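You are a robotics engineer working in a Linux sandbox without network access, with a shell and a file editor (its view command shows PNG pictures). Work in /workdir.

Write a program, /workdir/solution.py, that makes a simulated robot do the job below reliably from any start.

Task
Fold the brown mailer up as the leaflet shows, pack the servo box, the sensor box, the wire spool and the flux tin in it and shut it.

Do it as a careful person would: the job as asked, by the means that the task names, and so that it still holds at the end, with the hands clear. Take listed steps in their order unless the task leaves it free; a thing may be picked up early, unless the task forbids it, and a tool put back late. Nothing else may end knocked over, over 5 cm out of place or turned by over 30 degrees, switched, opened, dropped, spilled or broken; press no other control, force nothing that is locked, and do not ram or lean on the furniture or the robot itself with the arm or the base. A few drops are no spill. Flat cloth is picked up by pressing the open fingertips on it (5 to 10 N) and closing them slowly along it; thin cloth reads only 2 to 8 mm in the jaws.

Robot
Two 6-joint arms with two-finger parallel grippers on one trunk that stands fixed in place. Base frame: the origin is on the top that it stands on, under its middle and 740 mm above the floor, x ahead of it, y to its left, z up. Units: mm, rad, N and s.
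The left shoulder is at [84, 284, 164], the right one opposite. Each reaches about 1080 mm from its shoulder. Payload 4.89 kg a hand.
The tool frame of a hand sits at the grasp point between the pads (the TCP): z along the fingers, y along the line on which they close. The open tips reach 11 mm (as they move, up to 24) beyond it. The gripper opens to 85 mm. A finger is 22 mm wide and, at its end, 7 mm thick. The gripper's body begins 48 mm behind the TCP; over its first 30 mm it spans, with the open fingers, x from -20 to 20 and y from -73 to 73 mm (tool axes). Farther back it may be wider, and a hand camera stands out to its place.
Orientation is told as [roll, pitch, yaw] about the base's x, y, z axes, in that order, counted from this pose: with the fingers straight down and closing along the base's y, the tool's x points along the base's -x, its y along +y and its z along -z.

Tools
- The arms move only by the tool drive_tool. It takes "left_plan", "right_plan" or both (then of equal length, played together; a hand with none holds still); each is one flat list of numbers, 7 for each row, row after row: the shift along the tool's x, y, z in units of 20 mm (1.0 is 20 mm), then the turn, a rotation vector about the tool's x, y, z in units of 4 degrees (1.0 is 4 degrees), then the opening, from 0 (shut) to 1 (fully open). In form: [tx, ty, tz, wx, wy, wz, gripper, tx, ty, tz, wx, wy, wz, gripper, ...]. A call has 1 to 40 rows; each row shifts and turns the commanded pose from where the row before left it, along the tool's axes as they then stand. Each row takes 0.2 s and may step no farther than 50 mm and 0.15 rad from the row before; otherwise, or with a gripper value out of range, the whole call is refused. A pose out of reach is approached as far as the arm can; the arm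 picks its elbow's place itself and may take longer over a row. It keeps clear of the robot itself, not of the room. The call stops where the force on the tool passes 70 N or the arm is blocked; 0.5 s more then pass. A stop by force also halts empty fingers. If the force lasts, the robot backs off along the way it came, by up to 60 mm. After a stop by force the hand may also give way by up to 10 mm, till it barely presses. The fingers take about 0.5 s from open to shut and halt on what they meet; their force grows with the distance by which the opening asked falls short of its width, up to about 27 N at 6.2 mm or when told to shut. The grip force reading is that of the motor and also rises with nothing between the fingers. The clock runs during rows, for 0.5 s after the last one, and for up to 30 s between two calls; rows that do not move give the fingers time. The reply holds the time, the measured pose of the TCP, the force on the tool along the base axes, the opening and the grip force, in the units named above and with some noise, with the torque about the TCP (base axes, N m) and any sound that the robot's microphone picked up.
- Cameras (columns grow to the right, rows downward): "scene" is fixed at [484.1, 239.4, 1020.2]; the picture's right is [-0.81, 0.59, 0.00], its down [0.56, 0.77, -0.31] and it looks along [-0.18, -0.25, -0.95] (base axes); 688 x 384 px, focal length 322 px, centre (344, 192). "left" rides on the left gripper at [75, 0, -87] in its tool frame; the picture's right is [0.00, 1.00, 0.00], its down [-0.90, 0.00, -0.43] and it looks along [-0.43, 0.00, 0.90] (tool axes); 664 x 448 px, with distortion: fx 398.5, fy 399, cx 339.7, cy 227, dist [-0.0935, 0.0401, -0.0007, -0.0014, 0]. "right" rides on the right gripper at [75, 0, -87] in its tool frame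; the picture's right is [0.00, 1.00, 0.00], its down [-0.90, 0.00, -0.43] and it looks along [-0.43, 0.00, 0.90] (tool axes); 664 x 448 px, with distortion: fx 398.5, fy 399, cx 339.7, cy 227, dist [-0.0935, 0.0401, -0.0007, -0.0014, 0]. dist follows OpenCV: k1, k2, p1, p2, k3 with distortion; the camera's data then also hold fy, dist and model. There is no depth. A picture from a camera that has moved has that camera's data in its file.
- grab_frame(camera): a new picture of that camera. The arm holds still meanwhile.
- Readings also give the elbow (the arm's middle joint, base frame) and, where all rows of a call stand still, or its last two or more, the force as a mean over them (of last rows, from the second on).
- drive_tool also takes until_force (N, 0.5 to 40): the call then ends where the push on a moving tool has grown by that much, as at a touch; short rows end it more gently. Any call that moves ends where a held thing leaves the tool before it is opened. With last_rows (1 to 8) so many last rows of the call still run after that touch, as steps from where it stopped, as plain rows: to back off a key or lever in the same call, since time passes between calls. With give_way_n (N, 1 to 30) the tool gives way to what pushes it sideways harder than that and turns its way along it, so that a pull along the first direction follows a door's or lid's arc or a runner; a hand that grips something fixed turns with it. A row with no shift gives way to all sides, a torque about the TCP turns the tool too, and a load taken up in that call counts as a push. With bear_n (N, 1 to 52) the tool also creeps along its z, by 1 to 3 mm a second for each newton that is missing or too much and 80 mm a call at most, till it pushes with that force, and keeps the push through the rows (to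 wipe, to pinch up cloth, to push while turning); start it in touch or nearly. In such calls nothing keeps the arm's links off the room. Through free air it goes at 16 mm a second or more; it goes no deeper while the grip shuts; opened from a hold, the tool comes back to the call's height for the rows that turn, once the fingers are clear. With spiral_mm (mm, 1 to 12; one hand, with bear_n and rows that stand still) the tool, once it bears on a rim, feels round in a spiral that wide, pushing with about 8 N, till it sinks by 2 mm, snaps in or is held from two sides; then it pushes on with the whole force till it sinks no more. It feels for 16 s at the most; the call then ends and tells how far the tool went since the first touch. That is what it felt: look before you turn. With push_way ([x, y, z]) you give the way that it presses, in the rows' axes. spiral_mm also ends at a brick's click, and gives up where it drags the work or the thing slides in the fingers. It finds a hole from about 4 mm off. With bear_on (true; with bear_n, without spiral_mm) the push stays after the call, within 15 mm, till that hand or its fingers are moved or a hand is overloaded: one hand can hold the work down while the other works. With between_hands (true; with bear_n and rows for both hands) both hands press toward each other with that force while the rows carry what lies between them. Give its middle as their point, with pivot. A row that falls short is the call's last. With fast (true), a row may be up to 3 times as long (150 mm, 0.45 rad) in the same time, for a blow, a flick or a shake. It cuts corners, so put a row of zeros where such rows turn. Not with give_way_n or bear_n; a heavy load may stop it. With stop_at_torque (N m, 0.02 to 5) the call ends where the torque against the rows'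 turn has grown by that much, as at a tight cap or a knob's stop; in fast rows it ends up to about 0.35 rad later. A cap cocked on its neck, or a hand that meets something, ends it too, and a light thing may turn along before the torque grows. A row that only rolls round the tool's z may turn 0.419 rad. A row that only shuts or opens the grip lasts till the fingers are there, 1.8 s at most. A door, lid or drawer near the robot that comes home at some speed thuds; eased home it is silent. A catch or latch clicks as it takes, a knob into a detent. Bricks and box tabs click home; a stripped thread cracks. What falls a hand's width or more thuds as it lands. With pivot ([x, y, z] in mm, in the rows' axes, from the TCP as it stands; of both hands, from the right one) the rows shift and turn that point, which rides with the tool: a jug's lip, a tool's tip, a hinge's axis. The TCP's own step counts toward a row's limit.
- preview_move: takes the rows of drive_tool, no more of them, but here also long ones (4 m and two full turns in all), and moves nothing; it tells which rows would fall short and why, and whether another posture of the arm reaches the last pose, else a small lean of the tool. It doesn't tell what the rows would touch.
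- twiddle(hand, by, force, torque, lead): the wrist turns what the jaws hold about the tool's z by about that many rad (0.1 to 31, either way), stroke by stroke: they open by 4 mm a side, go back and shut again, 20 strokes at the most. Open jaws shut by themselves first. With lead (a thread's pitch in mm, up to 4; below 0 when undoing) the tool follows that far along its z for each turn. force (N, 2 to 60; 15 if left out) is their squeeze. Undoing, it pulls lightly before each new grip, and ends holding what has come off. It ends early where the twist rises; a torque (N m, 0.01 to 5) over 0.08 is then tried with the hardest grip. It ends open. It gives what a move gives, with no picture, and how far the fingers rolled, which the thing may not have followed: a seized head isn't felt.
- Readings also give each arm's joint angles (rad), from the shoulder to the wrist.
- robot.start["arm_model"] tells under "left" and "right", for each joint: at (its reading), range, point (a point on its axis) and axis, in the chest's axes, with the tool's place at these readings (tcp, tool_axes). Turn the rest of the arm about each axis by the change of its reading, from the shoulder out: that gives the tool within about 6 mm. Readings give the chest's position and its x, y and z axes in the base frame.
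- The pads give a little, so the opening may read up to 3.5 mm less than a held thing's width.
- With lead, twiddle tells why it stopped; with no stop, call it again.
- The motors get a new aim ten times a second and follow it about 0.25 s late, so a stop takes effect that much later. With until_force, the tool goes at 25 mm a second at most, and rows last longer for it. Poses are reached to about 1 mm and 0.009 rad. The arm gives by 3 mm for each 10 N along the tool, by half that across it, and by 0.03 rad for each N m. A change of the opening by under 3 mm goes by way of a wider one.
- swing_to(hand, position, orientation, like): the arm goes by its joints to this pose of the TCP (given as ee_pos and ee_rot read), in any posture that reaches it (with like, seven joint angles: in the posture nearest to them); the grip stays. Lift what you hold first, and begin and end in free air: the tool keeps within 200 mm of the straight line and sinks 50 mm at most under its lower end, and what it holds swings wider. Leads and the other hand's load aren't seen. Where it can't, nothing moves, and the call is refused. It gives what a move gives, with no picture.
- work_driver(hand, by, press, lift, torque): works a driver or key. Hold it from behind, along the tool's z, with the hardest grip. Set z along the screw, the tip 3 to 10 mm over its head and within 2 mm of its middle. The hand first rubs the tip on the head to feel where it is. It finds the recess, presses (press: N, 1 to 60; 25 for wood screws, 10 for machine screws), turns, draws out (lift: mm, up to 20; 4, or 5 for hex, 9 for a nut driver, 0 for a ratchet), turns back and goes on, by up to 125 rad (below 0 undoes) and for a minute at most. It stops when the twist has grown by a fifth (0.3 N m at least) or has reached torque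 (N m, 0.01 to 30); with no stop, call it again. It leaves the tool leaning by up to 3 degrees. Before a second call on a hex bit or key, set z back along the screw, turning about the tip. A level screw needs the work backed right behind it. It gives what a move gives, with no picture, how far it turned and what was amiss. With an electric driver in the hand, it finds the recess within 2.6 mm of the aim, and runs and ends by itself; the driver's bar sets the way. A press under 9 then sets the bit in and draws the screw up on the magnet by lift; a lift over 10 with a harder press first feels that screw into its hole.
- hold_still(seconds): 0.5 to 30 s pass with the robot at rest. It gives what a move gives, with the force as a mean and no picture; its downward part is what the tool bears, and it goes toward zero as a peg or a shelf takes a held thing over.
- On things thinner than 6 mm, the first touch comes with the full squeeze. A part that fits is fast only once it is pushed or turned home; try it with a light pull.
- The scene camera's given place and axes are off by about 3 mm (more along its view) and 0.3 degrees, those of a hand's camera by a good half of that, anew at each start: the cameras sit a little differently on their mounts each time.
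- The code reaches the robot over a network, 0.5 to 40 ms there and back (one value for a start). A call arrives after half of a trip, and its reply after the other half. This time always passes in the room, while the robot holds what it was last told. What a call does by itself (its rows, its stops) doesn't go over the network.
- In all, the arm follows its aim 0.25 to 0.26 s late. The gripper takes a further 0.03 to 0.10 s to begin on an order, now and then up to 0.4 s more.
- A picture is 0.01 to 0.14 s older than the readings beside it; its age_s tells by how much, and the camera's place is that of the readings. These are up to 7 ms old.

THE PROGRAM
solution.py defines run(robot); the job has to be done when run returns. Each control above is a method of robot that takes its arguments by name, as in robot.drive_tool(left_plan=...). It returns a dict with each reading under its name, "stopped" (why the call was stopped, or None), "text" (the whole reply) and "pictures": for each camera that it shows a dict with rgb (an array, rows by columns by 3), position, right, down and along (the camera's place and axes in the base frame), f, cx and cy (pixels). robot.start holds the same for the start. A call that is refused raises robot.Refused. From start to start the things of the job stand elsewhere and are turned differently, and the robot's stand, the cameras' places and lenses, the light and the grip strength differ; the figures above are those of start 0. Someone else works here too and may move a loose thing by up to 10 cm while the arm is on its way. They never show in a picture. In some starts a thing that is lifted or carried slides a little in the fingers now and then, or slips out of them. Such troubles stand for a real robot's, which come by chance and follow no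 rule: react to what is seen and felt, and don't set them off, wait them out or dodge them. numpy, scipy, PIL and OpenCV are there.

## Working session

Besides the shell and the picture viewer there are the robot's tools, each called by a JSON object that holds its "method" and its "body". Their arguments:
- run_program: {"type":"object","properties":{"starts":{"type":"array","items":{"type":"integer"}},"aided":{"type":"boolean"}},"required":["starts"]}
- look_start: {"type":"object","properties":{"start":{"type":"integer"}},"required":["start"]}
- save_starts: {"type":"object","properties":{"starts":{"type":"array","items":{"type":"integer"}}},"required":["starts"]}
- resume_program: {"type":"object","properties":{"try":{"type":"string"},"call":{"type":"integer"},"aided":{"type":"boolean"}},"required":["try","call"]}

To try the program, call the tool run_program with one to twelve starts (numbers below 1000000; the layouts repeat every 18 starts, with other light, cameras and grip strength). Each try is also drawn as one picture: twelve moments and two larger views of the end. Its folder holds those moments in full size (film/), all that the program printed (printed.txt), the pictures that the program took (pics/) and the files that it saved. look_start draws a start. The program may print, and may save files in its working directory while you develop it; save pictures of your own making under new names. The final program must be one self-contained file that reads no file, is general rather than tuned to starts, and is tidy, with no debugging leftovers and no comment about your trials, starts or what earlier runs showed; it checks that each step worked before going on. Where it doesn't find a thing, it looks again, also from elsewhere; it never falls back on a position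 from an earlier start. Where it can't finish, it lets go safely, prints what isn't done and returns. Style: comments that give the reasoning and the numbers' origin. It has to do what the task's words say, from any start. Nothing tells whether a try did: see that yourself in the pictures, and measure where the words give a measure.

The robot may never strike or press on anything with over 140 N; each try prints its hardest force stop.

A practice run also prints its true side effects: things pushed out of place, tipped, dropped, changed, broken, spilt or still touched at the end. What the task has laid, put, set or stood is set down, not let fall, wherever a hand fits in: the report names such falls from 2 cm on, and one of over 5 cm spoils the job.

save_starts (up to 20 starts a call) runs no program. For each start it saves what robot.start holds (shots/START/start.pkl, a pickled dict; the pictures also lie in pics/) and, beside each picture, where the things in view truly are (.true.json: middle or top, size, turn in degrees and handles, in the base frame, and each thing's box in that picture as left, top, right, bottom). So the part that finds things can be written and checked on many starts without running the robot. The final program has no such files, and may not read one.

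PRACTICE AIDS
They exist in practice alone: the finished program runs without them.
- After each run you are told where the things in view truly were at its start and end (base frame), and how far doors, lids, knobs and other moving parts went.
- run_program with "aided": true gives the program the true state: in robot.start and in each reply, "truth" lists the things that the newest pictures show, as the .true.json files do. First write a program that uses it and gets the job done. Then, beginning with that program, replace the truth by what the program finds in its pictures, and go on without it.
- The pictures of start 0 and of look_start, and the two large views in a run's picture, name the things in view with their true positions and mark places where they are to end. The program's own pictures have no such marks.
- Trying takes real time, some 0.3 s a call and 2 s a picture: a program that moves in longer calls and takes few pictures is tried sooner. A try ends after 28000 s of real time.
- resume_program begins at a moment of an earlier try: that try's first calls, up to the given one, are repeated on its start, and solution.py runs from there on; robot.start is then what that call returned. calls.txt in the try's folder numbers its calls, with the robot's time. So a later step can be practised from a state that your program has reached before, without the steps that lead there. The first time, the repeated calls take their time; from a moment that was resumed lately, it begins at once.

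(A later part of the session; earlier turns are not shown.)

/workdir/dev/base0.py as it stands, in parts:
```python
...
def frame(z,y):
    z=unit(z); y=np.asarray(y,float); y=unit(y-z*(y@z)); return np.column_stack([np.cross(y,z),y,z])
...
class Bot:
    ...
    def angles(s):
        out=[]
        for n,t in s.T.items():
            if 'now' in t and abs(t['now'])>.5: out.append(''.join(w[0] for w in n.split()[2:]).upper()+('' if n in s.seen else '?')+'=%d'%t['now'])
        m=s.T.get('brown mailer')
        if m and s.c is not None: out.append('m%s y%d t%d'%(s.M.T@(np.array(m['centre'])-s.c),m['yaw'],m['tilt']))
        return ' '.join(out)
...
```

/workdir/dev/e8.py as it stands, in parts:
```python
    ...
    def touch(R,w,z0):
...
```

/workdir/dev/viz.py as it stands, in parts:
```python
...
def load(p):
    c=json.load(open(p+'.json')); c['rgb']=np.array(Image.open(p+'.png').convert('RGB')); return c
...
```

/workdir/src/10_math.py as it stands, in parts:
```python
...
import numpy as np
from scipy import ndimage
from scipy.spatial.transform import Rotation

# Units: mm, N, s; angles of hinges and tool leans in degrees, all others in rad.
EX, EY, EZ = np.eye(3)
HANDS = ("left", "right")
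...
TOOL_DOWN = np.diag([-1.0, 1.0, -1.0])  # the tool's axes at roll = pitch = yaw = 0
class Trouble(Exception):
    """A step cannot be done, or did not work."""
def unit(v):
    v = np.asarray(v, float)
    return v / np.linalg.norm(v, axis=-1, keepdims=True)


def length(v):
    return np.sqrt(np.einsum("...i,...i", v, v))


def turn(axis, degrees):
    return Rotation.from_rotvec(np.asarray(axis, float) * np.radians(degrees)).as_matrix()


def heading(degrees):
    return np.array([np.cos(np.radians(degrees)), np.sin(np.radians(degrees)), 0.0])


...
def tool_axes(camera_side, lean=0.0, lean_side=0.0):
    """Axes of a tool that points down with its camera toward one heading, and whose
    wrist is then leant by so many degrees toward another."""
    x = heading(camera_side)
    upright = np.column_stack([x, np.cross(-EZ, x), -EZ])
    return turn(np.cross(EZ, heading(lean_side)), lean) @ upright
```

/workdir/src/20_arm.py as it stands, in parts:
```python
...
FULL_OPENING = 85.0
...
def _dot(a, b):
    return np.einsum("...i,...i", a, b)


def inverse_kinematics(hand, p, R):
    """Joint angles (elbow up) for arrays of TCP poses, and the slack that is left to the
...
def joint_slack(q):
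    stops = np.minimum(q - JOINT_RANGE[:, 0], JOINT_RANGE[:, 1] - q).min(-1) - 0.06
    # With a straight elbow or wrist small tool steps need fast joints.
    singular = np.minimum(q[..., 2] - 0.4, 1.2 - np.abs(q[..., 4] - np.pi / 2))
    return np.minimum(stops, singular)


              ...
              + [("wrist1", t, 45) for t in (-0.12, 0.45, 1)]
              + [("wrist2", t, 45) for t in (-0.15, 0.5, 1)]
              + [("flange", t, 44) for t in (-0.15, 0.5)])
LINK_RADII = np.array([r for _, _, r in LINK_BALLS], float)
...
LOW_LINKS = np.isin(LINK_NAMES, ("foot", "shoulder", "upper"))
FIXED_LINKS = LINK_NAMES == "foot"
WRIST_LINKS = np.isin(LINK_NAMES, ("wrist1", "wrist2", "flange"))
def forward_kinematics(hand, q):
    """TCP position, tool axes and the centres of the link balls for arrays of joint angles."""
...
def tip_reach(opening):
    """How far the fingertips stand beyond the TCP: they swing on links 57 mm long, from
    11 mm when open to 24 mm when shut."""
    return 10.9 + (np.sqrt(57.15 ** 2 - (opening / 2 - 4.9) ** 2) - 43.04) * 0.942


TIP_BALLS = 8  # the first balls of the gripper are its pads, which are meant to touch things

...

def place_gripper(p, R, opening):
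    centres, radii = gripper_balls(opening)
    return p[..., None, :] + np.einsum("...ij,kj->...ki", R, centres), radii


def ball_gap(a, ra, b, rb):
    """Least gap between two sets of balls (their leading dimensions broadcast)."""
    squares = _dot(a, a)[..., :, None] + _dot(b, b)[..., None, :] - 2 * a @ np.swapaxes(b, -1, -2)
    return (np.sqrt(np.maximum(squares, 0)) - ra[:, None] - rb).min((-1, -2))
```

View /workdir/pics/o1.png

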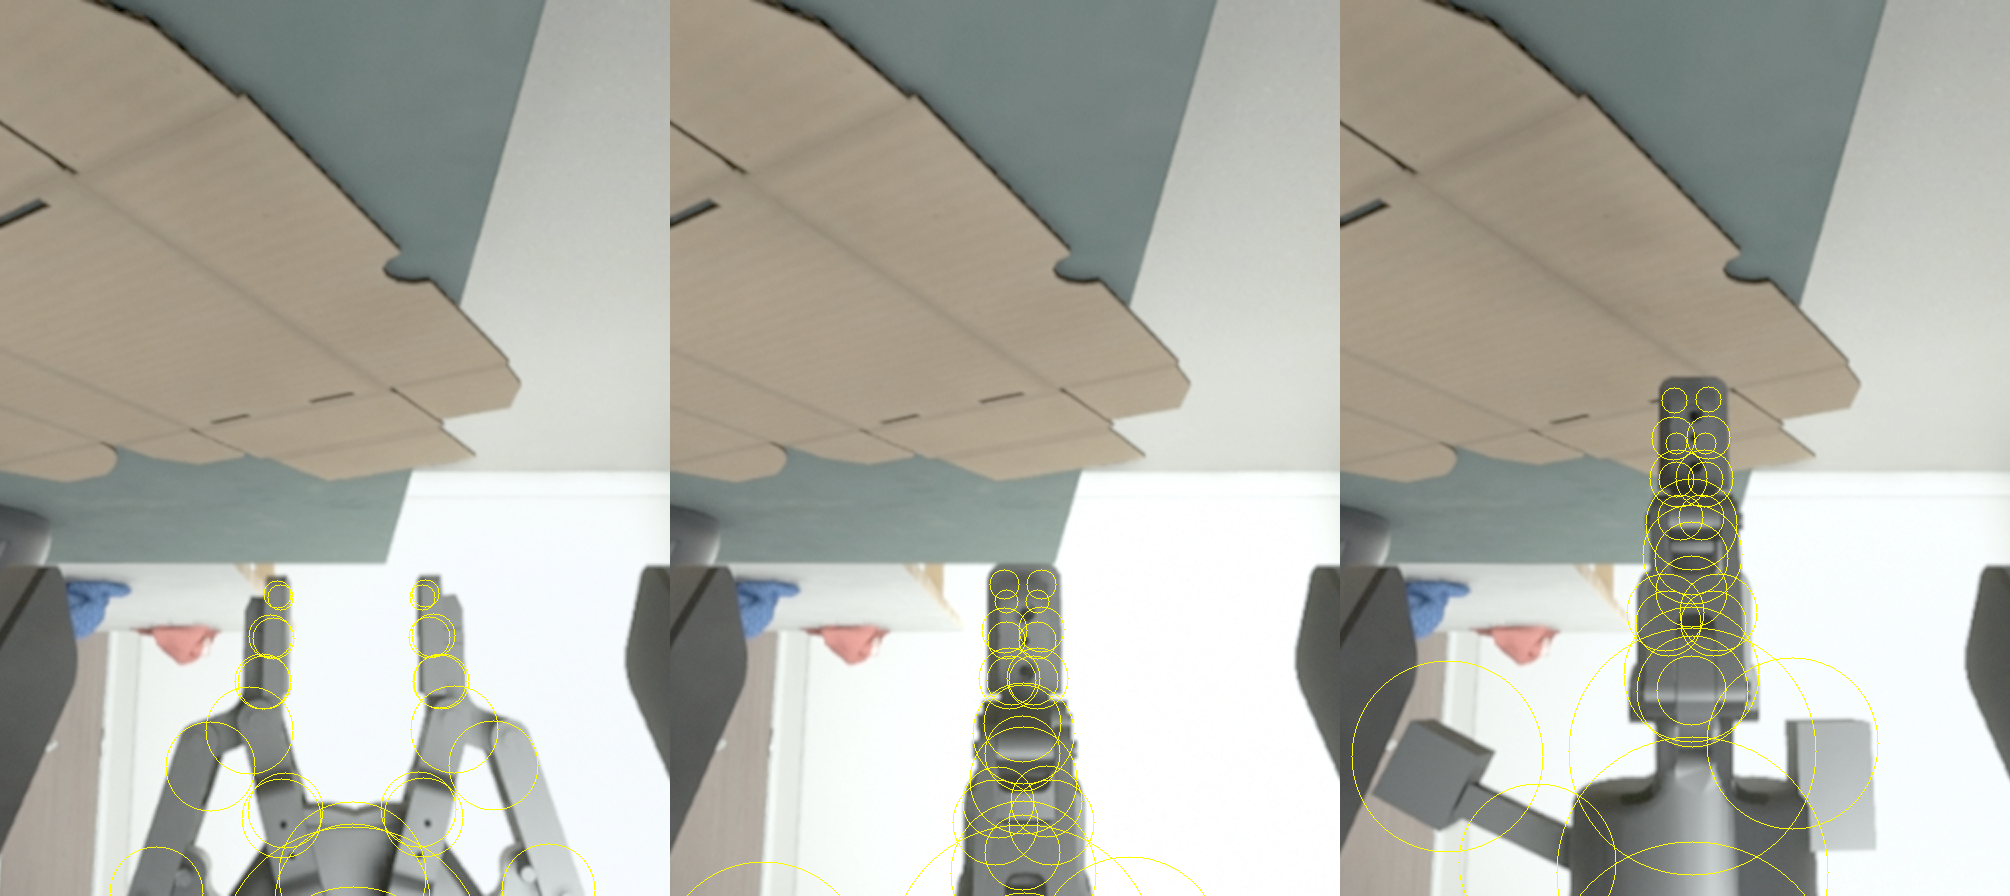

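```bash
cd /workdir && python3 - <<'E'
s=open('src/20_arm.py').read()
a=s.index('TIP_BALLS = 8'); b=s.index('def place_gripper')
s=s[:a]+'''PAD_BALLS = 12  # the first balls of the gripper are its pads, which are meant to touch things


def gripper_balls(opening):
    """Centres (tool axes) and radii of balls that wrap the gripper and its camera."""
    y, e = opening / 2, tip_reach(opening)
    swing = 0.8 * (1 - opening / FULL_OPENING)
    knuckle = np.array([0, 30.6 + 31.5 * np.cos(swing), -84 + 28 * np.sin(swing), 14])
    heel = np.array([0, y + 24, e - 58, 13])
    finger = [(x, y + dy, e - back, r) for dy, back, r in ((3, 4.5, 4.5), (7, 15, 7), (7, 30, 8))
              for x in (r - 11, 11 - r)]
    finger += [(0, y + 11, e - 47, 14), heel, (heel + knuckle) / 2, knuckle]
    finger += [(x, (y + 21) / 2, (e - 122) / 2, 12) for x in (-8, 8)] + [(0, 22, -84, 20)]
    balls = [(x, s * across, z, r) for x, across, z, r in finger for s in (-1, 1)]
    balls += [(0, 0, -68, 18), (0, 0, -120, 41), (0, 0, -160, 42), (-40, 0, -92, 21), (-40, 0, -112, 21),
              (80, 0, -92, 23), (52, 0, -112, 15)]
    balls = np.array(balls, float)
    return balls[:, :3], balls[:, 3]


'''+s[b:]
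s=s.replace('("wrist2", t, 45) for t in (-0.15, 0.5, 1)','("wrist2", t, 45) for t in (-0.25, 0.4, 1)')
open('src/20_arm.py','w').write(s)
s=open('src/10_math.py').read()
s=s.replace("from scipy import ndimage\n","from scipy import ndimage\nfrom scipy.sparse.csgraph import dijkstra\n")
open('src/10_math.py','w').write(s)
E
cat > src/30_mailer.py <<'E'

# ---------------------------------------------------------------------------- the mailer
class Slab:
    """A convex outline in the x-y plane of a frame, so thick to either side."""

    def __init__(self, origin, axes, outline, half):
        self.origin, self.axes, self.half = np.asarray(origin, float), axes, half
        self.outline = np.asarray(outline, float)
        edges = np.roll(self.outline, -1, 0) - self.outline
        normals = unit(edges[:, ::-1] * [1, -1])
        if normals[0] @ (self.outline[0] - self.outline.mean(0)) < 0:
            normals = -normals
        self.normals, self.offsets = normals, _dot(normals, self.outline)

    def at(self, x, y, z=0.0):
        return self.origin + self.axes @ [x, y, z]

    def corners(self, z=0.0):
        return self.origin + self.outline @ self.axes[:, :2].T + z * self.axes[:, 2]

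    def distance(self, points):
        local = (points - self.origin) @ self.axes
        beside = (local[..., :2] @ self.normals.T - self.offsets).max(-1)
        above = np.abs(local[..., 2]) - self.half
        return np.hypot(np.maximum(beside, 0), np.maximum(above, 0)) + np.minimum(np.maximum(beside, above), 0)


def rectangle(x0, x1, y0, y1):
    return [(x0, y0), (x1, y0), (x1, y1), (x0, y1)]


def slab_gap(slabs, centres, radii):
    gap = np.full(centres.shape[:-2], 1e3)
    for slab in slabs:
        gap = np.minimum(gap, (slab.distance(centres) - radii).min(-1))
    return gap


# The blank, as measured in the hand cameras' pictures. Its frame has the origin under the
# middle of the floor panel, x along the long side and y toward the lid.
CARD = 3.0
WALL_Y, SIDE_X, EAR_X, WING_X = 56.4, 93.2, 90.0, 82.0
WALL_HEIGHT = 58.1
LID_Y, TUCK_Y, TUCK_END = 114.4, 224.1, 277.0
TOP_X, INNER_X, INNER_END = 151.3, 158.2, 214.0
SIDES = (1, -1)


def _panels():
    """name: (parent, a point of its crease, the way it points from there, outline)."""
    tuck = [(78, TUCK_Y), (78, 255), (75, 266), (67, 274), (56, TUCK_END)]
    panels = {
        "floor": (None, (0, 0), (0, 1), rectangle(-SIDE_X, SIDE_X, -WALL_Y, WALL_Y)),
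        "front": ("floor", (0, -WALL_Y), (0, -1), rectangle(-EAR_X, EAR_X, -WALL_Y - WALL_HEIGHT, -WALL_Y)),
        "back": ("floor", (0, WALL_Y), (0, 1), rectangle(-EAR_X, EAR_X, WALL_Y, LID_Y)),
        "lid": ("back", (0, LID_Y), (0, 1), rectangle(-83, 83, LID_Y, TUCK_Y)),
        "tuck": ("lid", (0, TUCK_Y), (0, 1), tuck + [(-x, y) for x, y in tuck[::-1]]),
    }
    ear = np.array([(EAR_X, 60), (141.5, 60), (141.5, 97), (117, 111), (EAR_X, 112)])
    wing = np.array([(WING_X, 116), (100, 123), (110, 131), (120, 143), (132, 165), (132, 202), (WING_X, 219)])
    inner = np.array([(INNER_X, -54), (INNER_END, -51), (INNER_END, 51), (INNER_X, 54)])
    for s in SIDES:
        flip = np.array([s, 1])
        panels["front ear", s] = ("front", (s * EAR_X, -86), (s, 0), ear * flip * [1, -1])
        panels["back ear", s] = ("back", (s * EAR_X, 86), (s, 0), ear * flip)
        panels["wing", s] = ("lid", (s * WING_X, 180), (s, 0), wing * flip)
        panels["outer", s] = ("floor", (s * SIDE_X, 0), (s, 0), rectangle(SIDE_X, TOP_X, -58, 58) * flip)
        panels["top", s] = (("outer", s), (s * TOP_X, 0), (s, 0), rectangle(TOP_X, INNER_X, -54, 54) * flip)
        panels["inner", s] = (("top", s), (s * INNER_X, 0), (s, 0), inner * flip)
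    return panels


PANELS = _panels()
FLAT = {name: 0.0 for name in PANELS}


def fold_up(folds, origin=np.zeros(3), axes=np.eye(3)):
    """The panels as slabs for these crease angles. Each slab keeps the flat blank's x and y
    as its own coordinates, and its z points out of the card's inner face."""
    slabs = {}
    for name, (parent, crease, way, outline) in PANELS.items():
        if parent is None:
            slabs[name] = Slab(origin + axes[:, 2] * CARD / 2, axes, outline, CARD / 2)
        else:
            R = slabs[parent].axes @ turn((way[1], -way[0], 0), folds[name])
            slabs[name] = Slab(slabs[parent].at(*crease) - R @ [*crease, 0], R, outline, CARD / 2)
    return slabs


class Mailer:
    """Where the mailer stands on the table, and how far each crease is folded."""

    def __init__(self, x, y, yaw, folds=FLAT):
        self.origin, self.yaw, self.folds = np.array([x, y, 0.0]), yaw, dict(folds)
        self.axes = turn(EZ, yaw)

    def moved(self, x, y, yaw):
        return Mailer(x, y, yaw, self.folds)

    def folded(self, changes):
        return Mailer(*self.origin[:2], self.yaw, {**self.folds, **changes})

    def slabs(self):
        return fold_up(self.folds, self.origin, self.axes)

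    def to_base(self, p, R):
        return self.origin + p @ self.axes.T, self.axes @ R

    def from_base(self, p):
        return (p - self.origin) @ self.axes

E
cat > src/40_plan.py <<'E'

# ---------------------------------------------------------------------------- keeping clear
# Gaps to be kept (mm). The robot stops an arm short of its own parts, so these need more
# room than the contact alone would.
ROOM_GAP, CARD_GAP, SELF_GAP, HANDS_GAP = 15.0, 3.0, 25.0, 14.0

# The camera mast between the arms: a foot, a bracket and a pole that leans backward.
MAST = np.array([(0, 0, 20, 54), (0, 0, 60, 40), (-60, 0, 95, 32), (-20, 0, 95, 32), (25, 0, 95, 32)]
                + [(-12 - 0.245 * h, 0, 110 + h, 24) for h in range(0, 800, 32)], float)


class Room:
    """The table top (an outline at z = 0) and the slabs that stand round and on it."""

    def __init__(self, table, walls, things):
        self.table, self.walls, self.things = table, walls, things

    def arm_slack(self, hand, q, opening):
        """By how much arrays of postures keep more than the due gaps to the room and to the
        arm's own links (mm); also their balls, those of the gripper first."""
        p, R, links = forward_kinematics(hand, q)
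        grip, grip_radii = place_gripper(p, R, opening)
        balls, radii = np.concatenate([grip, links], -2), np.r_[grip_radii, LINK_RADII]
        none = np.zeros(len(grip_radii), bool)
        moving, low, far = ~np.r_[none, FIXED_LINKS], np.r_[none, LOW_LINKS], np.r_[~none, WRIST_LINKS]
        moving_balls, moving_radii = balls[..., moving, :], radii[moving]
        slack = np.minimum.reduce([
            slab_gap(self.walls, moving_balls, moving_radii) - ROOM_GAP,
            slab_gap(self.things, moving_balls, moving_radii) - ROOM_GAP / 2,
            (moving_balls[..., 2] - moving_radii)[..., PAD_BALLS:].min(-1) - CARD_GAP,
            ball_gap(moving_balls, moving_radii, MAST[:, :3], MAST[:, 3]) - ROOM_GAP,
            ball_gap(balls[..., far, :], radii[far], balls[..., low, :], radii[low]) - SELF_GAP,
            100 * joint_slack(q)])
        return slack, balls, radii

    def pose_slack(self, hand, p, R, opening):
        q, reach = inverse_kinematics(hand, p, R)
        slack, balls, radii = self.arm_slack(hand, q, opening)
        return np.minimum(slack, 100 * reach), q, balls, radii


# Roughly how far (mm) the outermost part moves when each joint turns by 1 rad.
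JOINT_SWEEP = np.array([700.0, 750, 550, 300, 260, 110])


def joint_line(a, b, spacing):
    steps = int(np.ceil(length((b - a) * JOINT_SWEEP) / spacing)) + 1
    return a + np.linspace(0, 1, steps + 1)[:, None] * (b - a)


def find_path(hand, start, goal, slack_of):
    """Postures from start to goal, joined by straight lines in joint space, along which
    slack_of stays positive; None if there are none. A lazy road map: the shortest chain of
    random stopovers is tried, and its blocked legs are struck out."""
    ends = np.array([start, goal])
    end_slack = np.minimum(slack_of(ends) - 1, 0)

    def clear(a, b):
        line = joint_line(a, b, 14)
        # An end that is in a tight spot may be left or entered as long as it gets no tighter.
        near = length((line[:, None] - ends) * JOINT_SWEEP) < 150
        return bool(np.all(slack_of(line) >= (near * end_slack).min(1)))

    if clear(start, goal):
        return [start, goal]
    rng = np.random.default_rng(0)
    for count, spread in ((120, 1.0), (300, 2.0)):
        p, R, _ = forward_kinematics(hand, start + rng.uniform(-0.3, 1.3, (count, 1)).clip(0, 1) * (goal - start))
        p = p + rng.normal(size=(count, 3)) * 60 * spread + EZ * rng.uniform(0, 200, (count, 1))
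        R = Rotation.from_rotvec(rng.normal(size=(count, 3)) * 0.15 * spread).as_matrix() @ R
        q, reach = inverse_kinematics(hand, p, R)
        nodes = np.vstack([ends, q[(reach > 0) & (slack_of(q) > 5)]])
        cost = length((nodes[:, None] - nodes) * JOINT_SWEEP) + 60
        tried = set()
        for _ in range(250):
            before = dijkstra(cost, indices=1, return_predecessors=True)[1]
            if before[0] < 0:
                break
            chain = [0]
            while chain[-1] != 1:
                chain.append(before[chain[-1]])
            for i, j in zip(chain, chain[1:]):
                if (i, j) not in tried and not clear(nodes[i], nodes[j]):
                    cost[i, j] = cost[j, i] = 0
                    break
                tried.add((i, j))
            else:
                return list(nodes[chain])
    return None

E
cat > src/50_robot.py <<'E'

# ---------------------------------------------------------------------------- driving
class Arms:
    """The robot's controls in terms of poses in the base frame.

    drive_tool's rows step on from the pose last commanded, not from the measured one, so
    that pose is kept here; its distance from the measured one is what loads a contact."""

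    def __init__(self, robot):
        self.robot, self.reply = robot, robot.start
        self.aim = {hand: self.pose(hand) for hand in HANDS}
        self.opening = {hand: min(self.width(hand), FULL_OPENING) for hand in HANDS}

    def pose(self, hand):
        R = Rotation.from_euler("xyz", self.reply[hand + "_ee_rot"]).as_matrix() @ TOOL_DOWN
        return np.array(self.reply[hand + "_ee_pos"], float), R

    def joints(self, hand):
        return np.delete(self.reply[hand + "_joint angles"], 2)  # the third of the seven is a dummy

    def width(self, hand):
        return self.reply[hand + "_gripper_width"]

    def force(self, hand):
        return np.array(self.reply.get(hand + "_mean force", self.reply[hand + "_force"]), float)

    def balls(self, hand):
        p, R, links = forward_kinematics(hand, self.joints(hand))
        grip, radii = place_gripper(p, R, min(self.width(hand), FULL_OPENING))
        return np.vstack([grip, links]), np.r_[radii, LINK_RADII]

    def drive(self, hand, poses, opening=None, step=45.0, rest=0, **options):
        """Go through the poses in straight lines, in rows of at most step mm, then stand
        for so many rows. Returns whether a touch that was asked for ended the move."""
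        if opening is not None:
            self.opening[hand] = float(np.clip(opening, 0, FULL_OPENING))
        grip = self.opening[hand] / FULL_OPENING
        p, R = self.aim[hand]
        rows, aims = [], []
        for q, Q in poses:
            twist = Rotation.from_matrix(R.T @ Q).as_rotvec()
            # Rows may be 50 mm and 0.15 rad long; slow rows also turn slowly.
            count = int(np.ceil(max(length(q - p) / step, length(twist) / min(0.14, 0.03 + step / 100), 1e-6)))
            shift, twist = (q - p) / count, twist / count
            for _ in range(count):
                rows.append([*(R.T @ shift / 20), *(np.degrees(twist) / 4), grip])
                p, R = p + shift, R @ Rotation.from_rotvec(twist).as_matrix()
                aims.append((p, R))
        rows += [[0.0] * 6 + [grip]] * rest
        aims += [(p, R)] * rest
        for first in range(0, len(rows), 40):
            batch = rows[first:first + 40]
            self.reply = self.robot.drive_tool(**{hand + "_plan": [float(x) for row in batch for x in row]}, **options)
            self.aim[hand] = aims[first + len(batch) - 1]
            stopped = self.reply["stopped"]
            if stopped or length(self.pose(hand)[0] - self.aim[hand][0]) > 16:
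                self.aim[hand] = self.pose(hand)
                if stopped and "as much as was asked" in stopped:
                    return True
                raise Trouble(f"the {hand} arm did not get through: {stopped or 'it fell short'}")
        return False

    def shift(self, hand, by, **options):
        p, R = self.aim[hand]
        return self.drive(hand, [(p + by, R)], **options)

    def follow(self, hand, path, opening=None, step=45.0):
        """Drive along a path of postures."""
        poses = []
        for a, b in zip(path, path[1:]):
            p, R, _ = forward_kinematics(hand, joint_line(a, b, 5))
            turned = Rotation.from_matrix(np.swapaxes(R[:-1], 1, 2) @ R[1:]).magnitude()
            rows = np.r_[0, np.cumsum(np.maximum(length(np.diff(p, axis=0)) / (0.88 * step), turned / 0.12))]
            marks = np.searchsorted(rows, np.linspace(0, rows[-1], int(rows[-1]) + 2)[1:] - 1e-9)
            poses += [(p[i], R[i]) for i in marks]
        self.drive(hand, poses, opening, step)

    def picture(self, camera):
        return self.robot.grab_frame(camera=camera)["pictures"][camera]

E
```

```text
(no output)
```

```bash
cd /workdir && cat > src/60_moves.py <<'E'

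# ---------------------------------------------------------------------------- moves
TIP = np.array([11.0, 4.7, 23.8])  # half width, half thickness and reach of the shut fingertips
HOLD_OPENING = 44.0


class Move:
    """One way for one hand to do a piece of work, as key poses in the mailer's frame. It comes
    in from free air at the first key and is back in free air at the last.

    A key is (position, axes, folds): folds are the crease angles that the mailer has then."""

    def __init__(self, keys, opening=0.0, touches=(), cost=0.0, **details):
        self.p, self.R = np.array([k[0] for k in keys]), np.array([k[1] for k in keys])
        self.folds = [k[2] for k in keys]
        self.opening, self.touches, self.cost = opening, touches, cost
        self.__dict__.update(details)

    def poses(self, mailer):
        return list(zip(*mailer.to_base(self.p, self.R)))


def card_slack(slabs, p, R, opening, touches=()):
    """By how much a gripper keeps more than its due gap from the card. Its pads are left out
    for the panels that they are meant to touch."""
    balls, radii = place_gripper(p, R, opening)
    free = [slab for name, slab in slabs.items() if name not in touches]
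    touched = [slabs[name] for name in touches]
    return np.minimum(slab_gap(free, balls, radii) - CARD_GAP,
                      slab_gap(touched, balls[..., PAD_BALLS:, :], radii[PAD_BALLS:]))


def tip_against(R, point, way):
    """The TCP position at which the shut fingertips, pushing that way, just touch a point."""
    along = R.T[:2] @ way
    corner = R[:, :2] @ (TIP[:2] * np.tanh(4 * along))
    corner += way * (TIP[:2] @ np.abs(along) - corner @ way)
    return point - corner - TIP[2] * R[:, 2]


def flap_tool(outward, lean=0.0, sideways=0.0, spin=0.0):
    """Tool axes for work on a flap: the flat side of the fingers faces the flap, the wrist
    leans away from it and sideways along its crease."""
    out = heading(outward)
    return turn(np.cross(EZ, out), lean) @ turn(out, sideways) @ tool_axes(outward + spin)


def pushing(folds, name, edge, R, overlap):
    """The key at which the fingers push a panel at the point edge of its free rim. They reach
    past the rim by overlap: along the panel, or along themselves where they stand steeper."""
    slab = fold_up(folds)[name]
    rim, inward = slab.at(*edge, -CARD / 2), slab.axes[:, 2]
    along = slab.axes[:, :2] @ PANELS[name][2]
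    if R[:, 2] @ inward < 0:
        across = np.cross(along, inward)
        along = -unit(R[:, 2] - across * (R[:, 2] @ across))
        inward = np.cross(across, along)
    return tip_against(R, rim - overlap * along, inward), R, folds


def backed_off(key, by, folds=None):
    """The key moved by a vector, or by a distance back along the fingers."""
    p, R, own = key
    return p + (by if np.ndim(by) else -by * R[:, 2]), R, folds or own


def holds():
    """Ways to press the floor panel on the table with the two fingertips, spread so that the
    blank cannot swivel round them."""
    moves = []
    for x, y, side, lean in itertools.product((-55, -28, 0, 28, 55), (-24, 0, 24), range(0, 360, 30),
                                              (0, 15, -15, 28, -28, 40, -40)):
        R = tool_axes(side, lean, side)
        tips = np.array([x, y, CARD + TIP[0] * abs(np.sin(np.radians(lean)))])
        key = tips - tip_reach(HOLD_OPENING) * R[:, 2], R, None
        above = backed_off(key, 8 * EZ)
        moves.append(Move([backed_off(above, 90), backed_off(above, 30), above, key], HOLD_OPENING,
                          cost=abs(lean) / 20 + np.hypot(x, y) / 50))
    return moves


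def picks(folds, name, edges, outward, angle):
    """Ways to start a flap that lies flat: the fingertips press on its rim, toward its crease,
    and take it up by friction. A key past the rim stands for the lift, which is done by feel."""
    moves = []
    for edge, sideways, spin in itertools.product(edges, (0, 12, -12, 24, -24), (0, 180)):
        R, out = flap_tool(outward, 0, sideways, spin), heading(outward)
        low = np.array([0, 0, TIP[1] * abs(np.sin(np.radians(sideways)))]) - TIP[2] * R[:, 2] + TIP[0] * out
        raised = {**folds, name: angle}
        start = np.array([*edge, 0.0]) + low + 6 * out + 6 * EZ, R, folds
        end = fold_up(raised)[name].at(*edge, -CARD / 2) + low, R, raised
        free = backed_off(end, 22 * out)
        moves.append(Move([backed_off(start, 60 * EZ), start, end, free, backed_off(free, 40 * EZ)], touches=[name],
                          cost=abs(sideways) / 12, name=name, angle=angle, out=out,
                          rim=np.array([*edge, 0.0]), low=low))
    return moves


def sweep(stages, name, edge, tools, overlaps, away, **details):
    """A move that pushes a panel through a list of folds, with a tool's axes and an overlap
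    for each. It comes in from the side away and backs off the way it last pushed."""
    keys = [pushing(folds, name, edge, R, overlap) for folds, R, overlap in zip(stages, tools, overlaps)]
    near = backed_off(keys[0], 14 * away)
    last_push = fold_up(stages[-1])[name].axes[:, 2]
    free = backed_off(keys[-1], -20 * last_push)
    return Move([backed_off(near, 60), near] + keys + [free, backed_off(free, 70)], touches=[name], **details)


def between(folds, changes, count):
    return [{**folds, **{name: folds[name] + t * (angle - folds[name]) for name, angle in changes.items()}}
            for t in np.linspace(0, 1, count)]


def front_pushes(folds, angle):
    stages = between(folds, {"front": angle}, 9)
    return [sweep(stages, "front", (x, -WALL_Y - WALL_HEIGHT), [flap_tool(-90, lean, sideways, spin)] * 9,
                  np.linspace(10, 12, 9), -EY, cost=abs(sideways) / 12 + abs(lean - 15) / 20)
            for x, lean, sideways, spin in itertools.product((-50, -30, 30, 50), (0, 15, 30), (0, 20, -20), (0, 180))]


class Task:
    """The moves of a working hand and, if it needs one, the holds that go with them. Whatever
    does not depend on where the mailer stands is worked out here, once."""

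    def __init__(self, moves, held=True):
        self.moves, self.holds = self._sift(moves), []
        if held and self.moves:
            self.holds = [Move(list(zip(h.p, h.R, h.folds)), h.opening, cost=h.cost) for h in HOLDS]
            p, R = np.array([h.p for h in HOLDS]), np.array([h.R for h in HOLDS])
            stages = self.moves[0].folds
            slack = np.min([card_slack(fold_up(f), p[:, :3], R[:, :3], HOLD_OPENING).min(1)
                            for f in (stages[0], stages[-1])], 0)
            for folds in stages[1:-1]:
                alive = slack > 0
                slack[alive] = np.minimum(slack[alive], card_slack(
                    fold_up(folds), p[alive, 3], R[alive, 3], HOLD_OPENING, ["floor"]))
            self.holds = [h for h, s in zip(self.holds, slack) if s > 0]
            for h, s in zip(self.holds, slack[slack > 0]):
                h.cost += max(0, 6 - s)
            holder = place_gripper(p[slack > 0, 3], R[slack > 0, 3], HOLD_OPENING)
            self.pair_slack = np.array([
                ball_gap(*place_gripper(m.p[:, None], m.R[:, None], m.opening), *holder).min(0)
                for m in self.moves]) - HANDS_GAP
        self.held = held

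    @staticmethod
    def _sift(moves):
        first = moves[0]
        p, R = np.array([m.p for m in moves]), np.array([m.R for m in moves])
        slack = np.min([card_slack(fold_up(folds), p[:, k], R[:, k], first.opening, first.touches)
                        for k, folds in enumerate(first.folds)], 0)
        for m, s in zip(moves, slack):
            m.cost += max(0, 5 - s)
        return [m for m, s in zip(moves, slack) if s > 0]

    def staff(self, room, mailer, hands=HANDS):
        """The best (merit, hand, move, hold) with the mailer standing so, or None."""
        best = None
        for hand in hands if self.moves else ():
            merit, work, work_radii = self._rate(room, mailer, hand, self.moves)
            if not np.isfinite(merit).any():
                continue
            if not self.held:
                i = merit.argmax()
                if best is None or merit[i] > best[0]:
                    best = merit[i], hand, self.moves[i], None
                continue
            useful = np.flatnonzero((self.pair_slack[np.isfinite(merit)] > 0).any(0)) if self.holds else []
            if not len(useful):
                continue
            hold_merit, hold, hold_radii = self._rate(room, mailer, OTHER[hand], [self.holds[j] for j in useful], [0, 3])
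            pairs = merit[:, None] + hold_merit + comfort(self.pair_slack[:, useful])
            for flat in np.argsort(-pairs, axis=None)[:150]:
                i, j = np.unravel_index(flat, pairs.shape)
                if not np.isfinite(pairs[i, j]) or (best and pairs[i, j] <= best[0]):
                    break
                total = pairs[i, j] + comfort(ball_gap(work[i], work_radii, hold[j, -1], hold_radii).min() - HANDS_GAP - 6)
                if np.isfinite(total) and (best is None or total > best[0]):
                    best = total, hand, self.moves[i], self.holds[useful[j]]
        return best

    @staticmethod
    def _rate(room, mailer, hand, moves, keys=slice(None)):
        p, R = mailer.to_base(np.array([m.p[keys] for m in moves]), np.array([m.R[keys] for m in moves]))
        slack, q, balls, radii = room.pose_slack(hand, p, R, moves[0].opening)
        unbroken = np.abs(np.diff(q, axis=1)).max((1, 2)) < 2  # no joint may wrap round its stop
        return comfort(np.where(unbroken, slack.min(1), -1)) - [m.cost for m in moves], balls, radii


def comfort(slack):
    """A merit for slack: none of it rules a way out, more than 15 mm brings nothing more."""
    return np.where(slack > 0, np.minimum(slack - 15, 0) / 3, -np.inf)


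HOLDS = holds()

E
cat > src/70_work.py <<'E'

# ---------------------------------------------------------------------------- working
HOLD_FORCE, PICK_FORCE = 28.0, 13.0


class Bench:
    """The robot at its table: gets the hands about and carries tasks out."""

    def __init__(self, robot):
        self.arms = Arms(robot)
        self.room = self.mailer = self.holding = None

    def slack_function(self, hand, opening, others=None):
        other = self.arms.balls(OTHER[hand]) if others is None else others
        card = list(self.mailer.slabs().values()) if self.mailer else []

        def slack_of(q):
            slack, balls, radii = self.room.arm_slack(hand, q, opening)
            near = len(radii) - len(LINK_RADII)
            return np.minimum.reduce([slack, ball_gap(balls, radii, *other) - HANDS_GAP - 6,
                                      slab_gap(card, balls[..., :near, :], radii[:near]) - 12])
        return slack_of

    def path_to(self, hand, p, R, opening):
        goal, reach = inverse_kinematics(hand, p, R)
        widest = max(opening, self.arms.opening[hand])
        slack_of = self.slack_function(hand, widest)
        if reach < 0 or slack_of(goal) < -12:
            return None
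        return find_path(hand, self.arms.joints(hand), goal, slack_of)

    def travel(self, hand, p, R, opening):
        """Take a hand through free air to a pose; the other arm makes way if need be."""
        path = self.path_to(hand, p, R, opening)
        if path is None and not self.holding:
            self.park(OTHER[hand], self.room.pose_slack(hand, p, R, opening)[2:])
            path = self.path_to(hand, p, R, opening)
        if path is None:
            raise Trouble(f"the {hand} arm has no free way")
        self.arms.follow(hand, path, opening)

    def park(self, hand, *keep_off):
        """Take an arm to the nearest posture that is well clear of some sets of balls."""
        arms = self.arms
        now, opening = arms.joints(hand), arms.opening[hand]
        p, R = arms.aim[hand]
        rng = np.random.default_rng(1)
        upright = tool_axes(np.degrees(np.arctan2(R[1, 0], R[0, 0])))
        p = p + rng.normal(size=(600, 3)) * [170, 170, 0] + EZ * rng.uniform(0, 350, (600, 1))
        q, reach = inverse_kinematics(hand, p, np.array([R, upright] * 300))
        q = np.vstack([now, q[reach > 0]])
        slack_of = self.slack_function(hand, opening)
        _, balls, radii = self.room.arm_slack(hand, q, opening)
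        gap = np.min([ball_gap(balls[:, None], radii, b.reshape(-1, len(r), 3), r).min(1) for b, r in keep_off], 0)
        cost = length((q - now) * JOINT_SWEEP) + 8 * np.maximum(70 - gap, 0) + 15 * np.maximum(20 - slack_of(q), 0)
        cost[0] -= 300
        cost[(gap < HANDS_GAP + 12) | ((slack_of(q) < 0) & (np.arange(len(q)) > 0))] = np.inf
        for i in np.argsort(cost)[:6]:
            if np.isfinite(cost[i]) and i == 0:
                return
            path = find_path(hand, now, q[i], slack_of) if np.isfinite(cost[i]) else None
            if path:
                return arms.follow(hand, path)
        raise Trouble(f"the {hand} arm cannot make way")

    def swept(self, hand, move):
        return self.room.pose_slack(hand, *self.mailer.to_base(move.p, move.R), move.opening)[2:]

    def press(self, hand, way, newtons, farthest):
        """Go on that way, by so many mm at most, till the hand presses with this force."""
        arms = self.arms
        z = arms.aim[hand][1][:, 2]
        give = 0.15 * (way + z * (z @ way))  # the arm gives 0.3 mm per N along the tool, half that across
        gone = 0.0
        while gone < farthest:
            missing = newtons + arms.force(hand) @ way
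            if missing < 0.15 * newtons:
                return
            step = give * missing if missing < newtons - 3 else way * min(2.5, newtons * give @ way)
            arms.shift(hand, step, step=2, rest=2)
            gone += length(step)
        raise Trouble(f"the {hand} hand met nothing to press on")

    def take_hold(self, hand, hold):
        poses = hold.poses(self.mailer)
        self.travel(hand, *poses[0], hold.opening)
        self.arms.drive(hand, poses[1:3], step=25, rest=1)
        self.arms.drive(hand, poses[3:], step=3, rest=2)
        self.press(hand, -EZ, HOLD_FORCE, 22)
        self.holding = hand, hold, poses

    def let_go(self):
        if self.holding:
            hand, _, poses = self.holding
            self.holding = None
            try:
                self.arms.drive(hand, poses[2:3], step=4)
            except Trouble:  # lifting both tips off the card can be taken for a dropped thing
                self.arms.drive(hand, poses[2:3], step=4)
            self.arms.drive(hand, poses[1::-1], step=30)

    def prepare(self, task):
        """Bring the hands into place for a task. Returns the working hand and its move."""
        staffing = task.staff(self.room, self.mailer)
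        if staffing is None:
            raise Trouble("the hands cannot get at the mailer")
        _, hand, move, hold = staffing
        self.let_go()
        if hold:
            self.park(hand, self.swept(OTHER[hand], hold))
            self.take_hold(OTHER[hand], hold)
        else:
            self.park(OTHER[hand], self.swept(hand, move))
        self.travel(hand, *move.poses(self.mailer)[0], move.opening)
        return hand, move

    def pick(self, hand, move):
        """Start a flat flap by the friction of the fingertips on its rim."""
        arms, mailer = self.arms, self.mailer
        poses = move.poses(mailer)
        R, out = poses[0][1], mailer.axes @ move.out
        arms.drive(hand, poses[1:2], step=25, rest=2)
        # The tips have to be on the table to meet a rim that is only 3 mm high.
        arms.shift(hand, -EZ * (6.8 + arms.pose(hand)[0][2] - poses[1][0][2]), step=3, rest=1)
        arms.shift(hand, -6 * out, step=3, rest=2)
        self.press(hand, -out, PICK_FORCE, 14)
        start = arms.aim[hand][0] * [1, 1, 0] + EZ * (poses[1][0][2] - 6)
        radius = (move.rim[:2] - PANELS[move.name][1]) @ move.out[:2] - 0.3 * PICK_FORCE
        arc = [(start + radius * ((np.cos(a) - 1) * out + np.sin(a) * EZ), R)
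               for a in np.radians(np.linspace(0, move.angle, int(move.angle / 3))[1:])]
        arms.drive(hand, arc, rest=1)
        arms.drive(hand, poses[3:], step=12)

    def push(self, hand, move):
        poses = move.poses(self.mailer)
        self.arms.drive(hand, poses[1:2], step=25)
        self.arms.drive(hand, poses[2:-2], step=6, rest=3)
        self.arms.drive(hand, poses[-2:-1], step=6)
        self.arms.drive(hand, poses[-1:], step=30)

E
cat > dev/x0.py <<'E'

# ======== dev harness
import time
np.set_printoptions(precision=1,suppress=True,linewidth=200)
TN={'front':'front wall','back':'back wall','lid':'lid','tuck':'tuck flap'}
for s_,w_ in ((1,'right'),(-1,'left')):
    for a_,b_ in (('front ear','front ear'),('back ear','back ear'),('wing','lid wing'),('outer','outer wall'),('top','wall top'),('inner','inner wall')): TN[a_,s_]=w_+' '+b_
SHORT={k:(k if isinstance(k,str) else ''.join(w[0] for w in k[0].split())+'+-'[k[1]<0]) for k in TN}
def wall(point,inward):
    n=heading(inward); return Slab(np.array([*point,0.])-n*500,np.column_stack([np.cross(EZ,n),EZ,n]),rectangle(-3000,3000,-100,2000),500)
def leaflet_slab(c,yaw):
    M=turn(EZ,yaw); up=unit(M@[0,170,265.]); x=M[:,0]
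    return Slab(np.array([c[0],c[1],0])+M@[0,-96,0],np.column_stack([x,up,np.cross(x,up)]),rectangle(-212,212,0,318),5)
class Spy:
    def __init__(s,robot): s.r=robot; s.start=robot.start; s.T={}; s.seen=set(); s.note(robot.start); s.log=False; s.b=None; s.n=0
    def note(s,l):
        s.seen=set()
        for t in l.get('truth',[]): s.T[t['name']]=t; s.seen.add(t['name'])
        return l
    def folds(s): return ' '.join('%s%s=%d'%(SHORT[k],'' if 'brown mailer '+n in s.seen else '?',s.T['brown mailer '+n]['now']) for k,n in TN.items() if 'brown mailer '+n in s.T and abs(s.T['brown mailer '+n]['now'])>.5)
    def __getattr__(s,name):
        f=getattr(s.r,name)
        def g(**k):
            l=s.note(f(**k)); s.n+=1
            if s.log and name=='drive_tool':
                h='left' if 'left_plan' in k else 'right'; m=s.b.mailer; t=s.T.get('brown mailer',{})
                F=np.array(l.get(h+'_mean force',l[h+'_force']))
                print(' #%d %s t%.0f'%(s.n,h[0],l['time']),m.from_base(np.array(l[h+'_ee_pos'])),'F',F@m.axes,'w%.1f'%l[h+'_gripper_width'],s.folds(),'m',m.from_base(np.array(t.get('centre',[0,0,0]))),t.get('yaw'),t.get('tilt'),(l['stopped'] or '')[:70],l.get('sound',''))
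            return l
        return g
def truth_mailer(b,cams=()):
    spy=b.arms.robot
    for c in cams: b.arms.picture(c)
    t=spy.T['brown mailer']; f=dict(b.mailer.folds) if b.mailer else dict(FLAT)
    for k,n in TN.items():
        if 'brown mailer '+n in spy.T: f[k]=spy.T['brown mailer '+n]['now']
    b.mailer=Mailer(t['centre'][0],t['centre'][1],t['yaw'],f); print('truth',t['centre'],t['yaw'],spy.folds())
def setup(robot):
    spy=Spy(robot); b=Bench(spy); spy.b=b
    b.room=Room(None,[wall((0,530),-90),wall((-430,0),0)],[leaflet_slab((-176,-100),90),Slab([234,256,13],turn(EZ,-99),rectangle(-95,95,-120,120),14)])
    truth_mailer(b)
    return spy,b
def do(b,moves,kind,held=True):
    t0=time.time(); task=Task(moves,held); t1=time.time()
    st=task.staff(b.room,b.mailer)
    print('task',len(moves),len(task.moves),len(task.holds),'%.1fs %.1fs'%(t1-t0,time.time()-t1),st and (round(st[0],1),st[1],st[2].p[2],st[2].R[2][:,2]*100,st[3] and (st[3].p[3],st[3].R[3][:,2]*100)))
    spy=b.arms.robot; spy.log=False
    hand,move=b.prepare(task); truth_mailer(b,[hand]); spy.log=True
    getattr(b,kind)(hand,move); spy.log=False
    truth_mailer(b,[hand])
    return hand,move
E
cat > dev/x1.py <<'E'
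def run(robot):
    spy,b=setup(robot)
    do(b,picks(b.mailer.folds,'front',[(x,-114.5) for x in (-55,-32,32,55)],-90,42),'pick')
    for a in (70,90,103):
        do(b,front_pushes(b.mailer.folds,a),'push')
    b.arms.picture('scene')
E
cat > build.sh <<'E'
#!/bin/sh
cd /workdir; if [ -n "$1" ]; then cat src/*.py dev/x0.py dev/$1.py > solution.py; else cat src/*.py > solution.py; fi; python3 -m py_compile solution.py
E
chmod +x build.sh; ./build.sh x1
cat > dev/fake.py <<'E'
# kinematic stand-in for the robot: rows are followed exactly, no forces
import pickle,json,numpy as np
class Fake:
    class Refused(Exception): pass
    def __init__(s,S,start):
        s.S=S; s.start=pickle.load(open(f'/workdir/shots/{start}/start.pkl','rb')); T=[]
        for c in ('scene','left','right'): T+=json.load(open(f'/workdir/shots/{start}/pics/000_{c}.true.json'))['things']
        s.start['truth']=T; s.l=dict(s.start); s.t=0
    def drive_tool(s,**k):
        S=s.S; l=dict(s.l)
        for h in ('left','right'):
            if h+'_plan' not in k: continue
            p=np.array(l[h+'_ee_pos'],float); R=S.Rotation.from_euler('xyz',l[h+'_ee_rot']).as_matrix()@S.TOOL_DOWN
            rows=np.reshape(k[h+'_plan'],(-1,7)); assert len(rows)<=40
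            for r in rows:
                assert np.linalg.norm(r[:3])*20<=50 and np.radians(np.linalg.norm(r[3:6])*4)<=.15
                p=p+R@r[:3]*20; R=R@S.Rotation.from_rotvec(np.radians(r[3:6]*4)).as_matrix()
            l[h+'_ee_pos']=p; l[h+'_ee_rot']=S.Rotation.from_matrix(R@S.TOOL_DOWN).as_euler('xyz'); l[h+'_gripper_width']=rows[-1,6]*85
            l[h+'_joint angles']=np.insert(S.inverse_kinematics(h,p,R)[0],2,0)
        l['time']+=len(rows)*.2+.5; s.l=l; return l
    def grab_frame(s,camera): return s.start
E
cat > dev/dry.py <<'E'
import sys; sys.path[:0]=['/workdir','/workdir/dev']
import solution as S, fake
S.Bench.press=lambda *a,**k:None
S.run(fake.Fake(S,int(sys.argv[1])))
E
python3 dev/dry.py 2
```

```text
truth [323.0, -148.0, 2.0] 96.0 
task 40 40 1219 14.2s 1.3s (np.float64(-0.8), 'left', array([  55. , -111.6,   63.1]), array([   0.,    0., -100.]), (array([ 0. ,  5.6, 26.8]), array([ -0. , -25.9, -96.6])))
truth [323.0, -148.0, 2.0] 96.0 
 #6 l t13 [  55.  -131.5   29.8] F [-0.3  0.2  0.1] w0.0  m [0. 0. 2.] 96.0 0  
 #7 l t14 [  55.  -131.5   23. ] F [-0.3  0.2  0.1] w0.0  m [0. 0. 2.] 96.0 0  
 #8 l t15 [  55.  -125.5   23. ] F [-0.3  0.2  0.1] w0.0  m [0. 0. 2.] 96.0 0  
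 #9 l t19 [  55.  -111.6   60.1] F [-0.3  0.2  0.1] w0.0  m [0. 0. 2.] 96.0 0  
 #10 l t20 [  55.  -133.6  103.1] F [-0.3  0.2  0.1] w0.0  m [0. 0. 2.] 96.0 0  
truth [323.0, -148.0, 2.0] 96.0 
task 72 72 949 46.9s 1.1s (np.float64(-0.8), 'left', array([ -50. , -128.7,   10.5]), array([ -0. ,  25.9, -96.6]), (array([ 0. ,  5.6, 26.8]), array([ -0. , -25.9, -96.6])))
truth [323.0, -148.0, 2.0] 96.0 
 #19 l t29 [ -50.  -142.7   10.5] F [-0.3  0.2  0.1] w0.0  m [0. 0. 2.] 96.0 0  
 #20 l t34 [-50.  -91.4  64.1] F [-0.3  0.2  0.1] w0.0  m [0. 0. 2.] 96.0 0  
 #21 l t35 [ -50.  -110.2   57.3] F [-0.3  0.2  0.1] w0.0  m [0. 0. 2.] 96.0 0  
 #22 l t36 [ -50.  -128.3  124.9] F [-0.3  0.2  0.1] w0.0  m [0. 0. 2.] 96.0 0  
truth [323.0, -148.0, 2.0] 96.0 
task 72 72 669 30.0s 0.6s (np.float64(-0.8), 'left', array([ -50. , -128.7,   10.5]), array([ -0. ,  25.9, -96.6]), (array([ 0. ,  5.6, 26.8]), array([ -0. , -25.9, -96.6])))
truth [323.0, -148.0, 2.0] 96.0 
 #31 l t44 [ -50.  -142.7   10.5] F [-0.3  0.2  0.1] w0.0  m [0. 0. 2.] 96.0 0  
 #32 l t49 [-50.  -74.7  67.7] F [-0.3  0.2  0.1] w0.0  m [0. 0. 2.] 96.0 0  
 #33 l t50 [-50.  -94.7  67.7] F [-0.3  0.2  0.1] w0.0  m [0. 0. 2.] 96.0 0  
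 #34 l t52 [ -50.  -112.8  135.4] F [-0.3  0.2  0.1] w0.0  m [0. 0. 2.] 96.0 0  
truth [323.0, -148.0, 2.0] 96.0 
task 72 72 569 26.4s 0.5s (np.float64(-1.2), 'left', array([  30. , -128.7,   10.5]), array([ -0. ,  25.9, -96.6]), (array([ 2.8, 28.9, 26.8]), array([-12.9, -22.4, -96.6])))
truth [323.0, -148.0, 2.0] 96.0 
 #43 l t61 [  30.  -142.7   10.5] F [-0.3  0.2  0.1] w0.0  m [0. 0. 2.] 96.0 0  
 #44 l t67 [ 30.  -64.3  66.9] F [-0.3  0.2  0.1] w0.0  m [0. 0. 2.] 96.0 0  
 #45 l t68 [ 30.  -83.8  71.4] F [-0.3  0.2  0.1] w0.0  m [0. 0. 2.] 96.0 0  
 #46 l t69 [  30.  -101.9  139. ] F [-0.3  0.2  0.1] w0.0  m [0. 0. 2.] 96.0 0  
truth [323.0, -148.0, 2.0] 96.0 
```

```bash
cd /workdir && python3 - <<'E'
s=open('src/60_moves.py').read()
a=s.index('def card_slack'); b=s.index('def tip_against')
s=s[:a]+'''def card_slack(slabs, p, R, opening, touches=()):
    """By how much a gripper keeps more than its due gap from the card and the table. Its pads
    are left out for the panels that they are meant to touch, and for those that lie flat."""
    balls, radii = place_gripper(p, R, opening)
    raised = {name: slab for name, slab in slabs.items() if slab.corners()[:, 2].max() > CARD}
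    free = [slab for name, slab in raised.items() if name not in touches]
    touched = [slab for name, slab in raised.items() if name in touches]
    heights = balls[..., 2] - radii
    return np.minimum.reduce([slab_gap(free, balls, radii) - CARD_GAP,
                              slab_gap(touched, balls[..., PAD_BALLS:, :], radii[PAD_BALLS:]),
                              heights[..., PAD_BALLS:].min(-1) - CARD - CARD_GAP,
                              10 * (heights.min(-1) + 1.5)])


'''+s[b:]
a=s.index('class Task'); b=s.index('    def staff')
s=s[:a]+'''class Task:
    """The moves of a working hand and, if it needs one, the holds that go with them. Whatever
    does not depend on where the mailer stands is worked out here, once."""

    def __init__(self, moves, held=True):
        self.held = held
        p, R = np.array([m.p for m in moves]), np.array([m.R for m in moves])
        stages, opening, touches = moves[0].folds, moves[0].opening, moves[0].touches
        slack = np.min([card_slack(fold_up(folds), p[:, k], R[:, k], opening, touches)
                        for k, folds in enumerate(stages)], 0)
        self.moves = [m for m, s in zip(moves, slack) if s > 0]
        self.costs = (np.array([m.cost for m in moves]) + np.maximum(5 - slack, 0))[slack > 0]
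        if held and self.moves:
            self._match_holds(stages, p[slack > 0], R[slack > 0], opening)

    def _match_holds(self, stages, p, R, opening):
        # A hold comes in before the work, stays through it and leaves after it.
        slack = np.full(len(HOLDS), 1e3)
        for folds, key in [(f, 3) for f in stages[-3:0:-2]] + [(f, k) for f in (stages[-1], stages[0]) for k in (2, 1, 0)]:
            alive = slack > 0
            slack[alive] = np.minimum(slack[alive], card_slack(
                fold_up(folds), HOLD_P[alive, key], HOLD_R[alive, key], HOLD_OPENING))
        alive = slack > 0
        self.holds = [h for h, a in zip(HOLDS, alive) if a]
        self.hold_costs = np.array([h.cost for h in self.holds]) + np.maximum(6 - slack[alive], 0)
        # A first sifting of pairs, by the grippers' big parts at a few keys.
        keys = np.unique(np.linspace(0, len(stages) - 1, 5).astype(int))
        worker, radii = place_gripper(p[:, keys], R[:, keys], opening)
        holder, _ = place_gripper(HOLD_P[alive, 3], HOLD_R[alive, 3], HOLD_OPENING)
        big = radii > 20
        holder, radii = holder[:, big].astype(np.float32), radii[big].astype(np.float32)
        self.pair_slack = np.array([ball_gap(w[:, big].reshape(-1, 3).astype(np.float32), np.tile(radii, len(keys)),
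                                             holder, radii) for w in worker]) - HANDS_GAP

'''+s[b:]
s=s.replace("merit, work, work_radii = self._rate(room, mailer, hand, self.moves)\n","merit, work, work_radii = self._rate(room, mailer, hand, self.moves)\n            merit = merit - self.costs\n")
s=s.replace("pairs = merit[:, None] + hold_merit + comfort","pairs = merit[:, None] + hold_merit - self.hold_costs[useful] + comfort")
s=s.replace(" - [m.cost for m in moves], balls, radii",", balls, radii")
s=s.replace("HOLDS = holds()\n","HOLDS = holds()\nHOLD_P, HOLD_R = np.array([h.p for h in HOLDS]), np.array([h.R for h in HOLDS])\n")
open('src/60_moves.py','w').write(s)
E
./build.sh x1; python3 dev/dry.py 2 2>&1 | grep -v '#' | tail -8
```

```text
    ~~~~~^^^^^^^^^^^^^^^^^^^^^^^^^^^^^^^
  File "/workdir/solution.py", line 850, in run
    do(b,front_pushes(b.mailer.folds,a),'push')
    ~~^^^^^^^^^^^^^^^^^^^^^^^^^^^^^^^^^^^^^^^^^
  File "/workdir/solution.py", line 840, in do
    print('task',len(moves),len(task.moves),len(task.holds),'%.1fs %.1fs'%(t1-t0,time.time()-t1),st and (round(st[0],1),st[1],st[2].p[2],st[2].R[2][:,2]*100,st[3] and (st[3].p[3],st[3].R[3][:,2]*100)))
                                                ^^^^^^^^^^
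AttributeError: 'Task' object has no attribute 'holds'. Did you mean: 'held'?
```

```bash
cd /workdir && sed -i 's/len(task.holds)/len(getattr(task,"holds",[]))/' dev/x0.py && ./build.sh x1; wc -l src/*.py solution.py; python3 dev/dry.py 2 2>&1 | grep task | head -2
```

```text
   47 src/10_math.py
  125 src/20_arm.py
  111 src/30_mailer.py
   90 src/40_plan.py
   80 src/50_robot.py
  201 src/60_moves.py
  140 src/70_work.py
  851 solution.py
 1645 total
task 40 40 1219 0.4s 1.5s (np.float64(-0.5), 'left', array([  55. , -111.6,   63.1]), array([   0.,    0., -100.]), (array([ 0. , 24. , 24.7]), array([   0.,    0., -100.])))
task 72 0 0 0.1s 0.0s None
```

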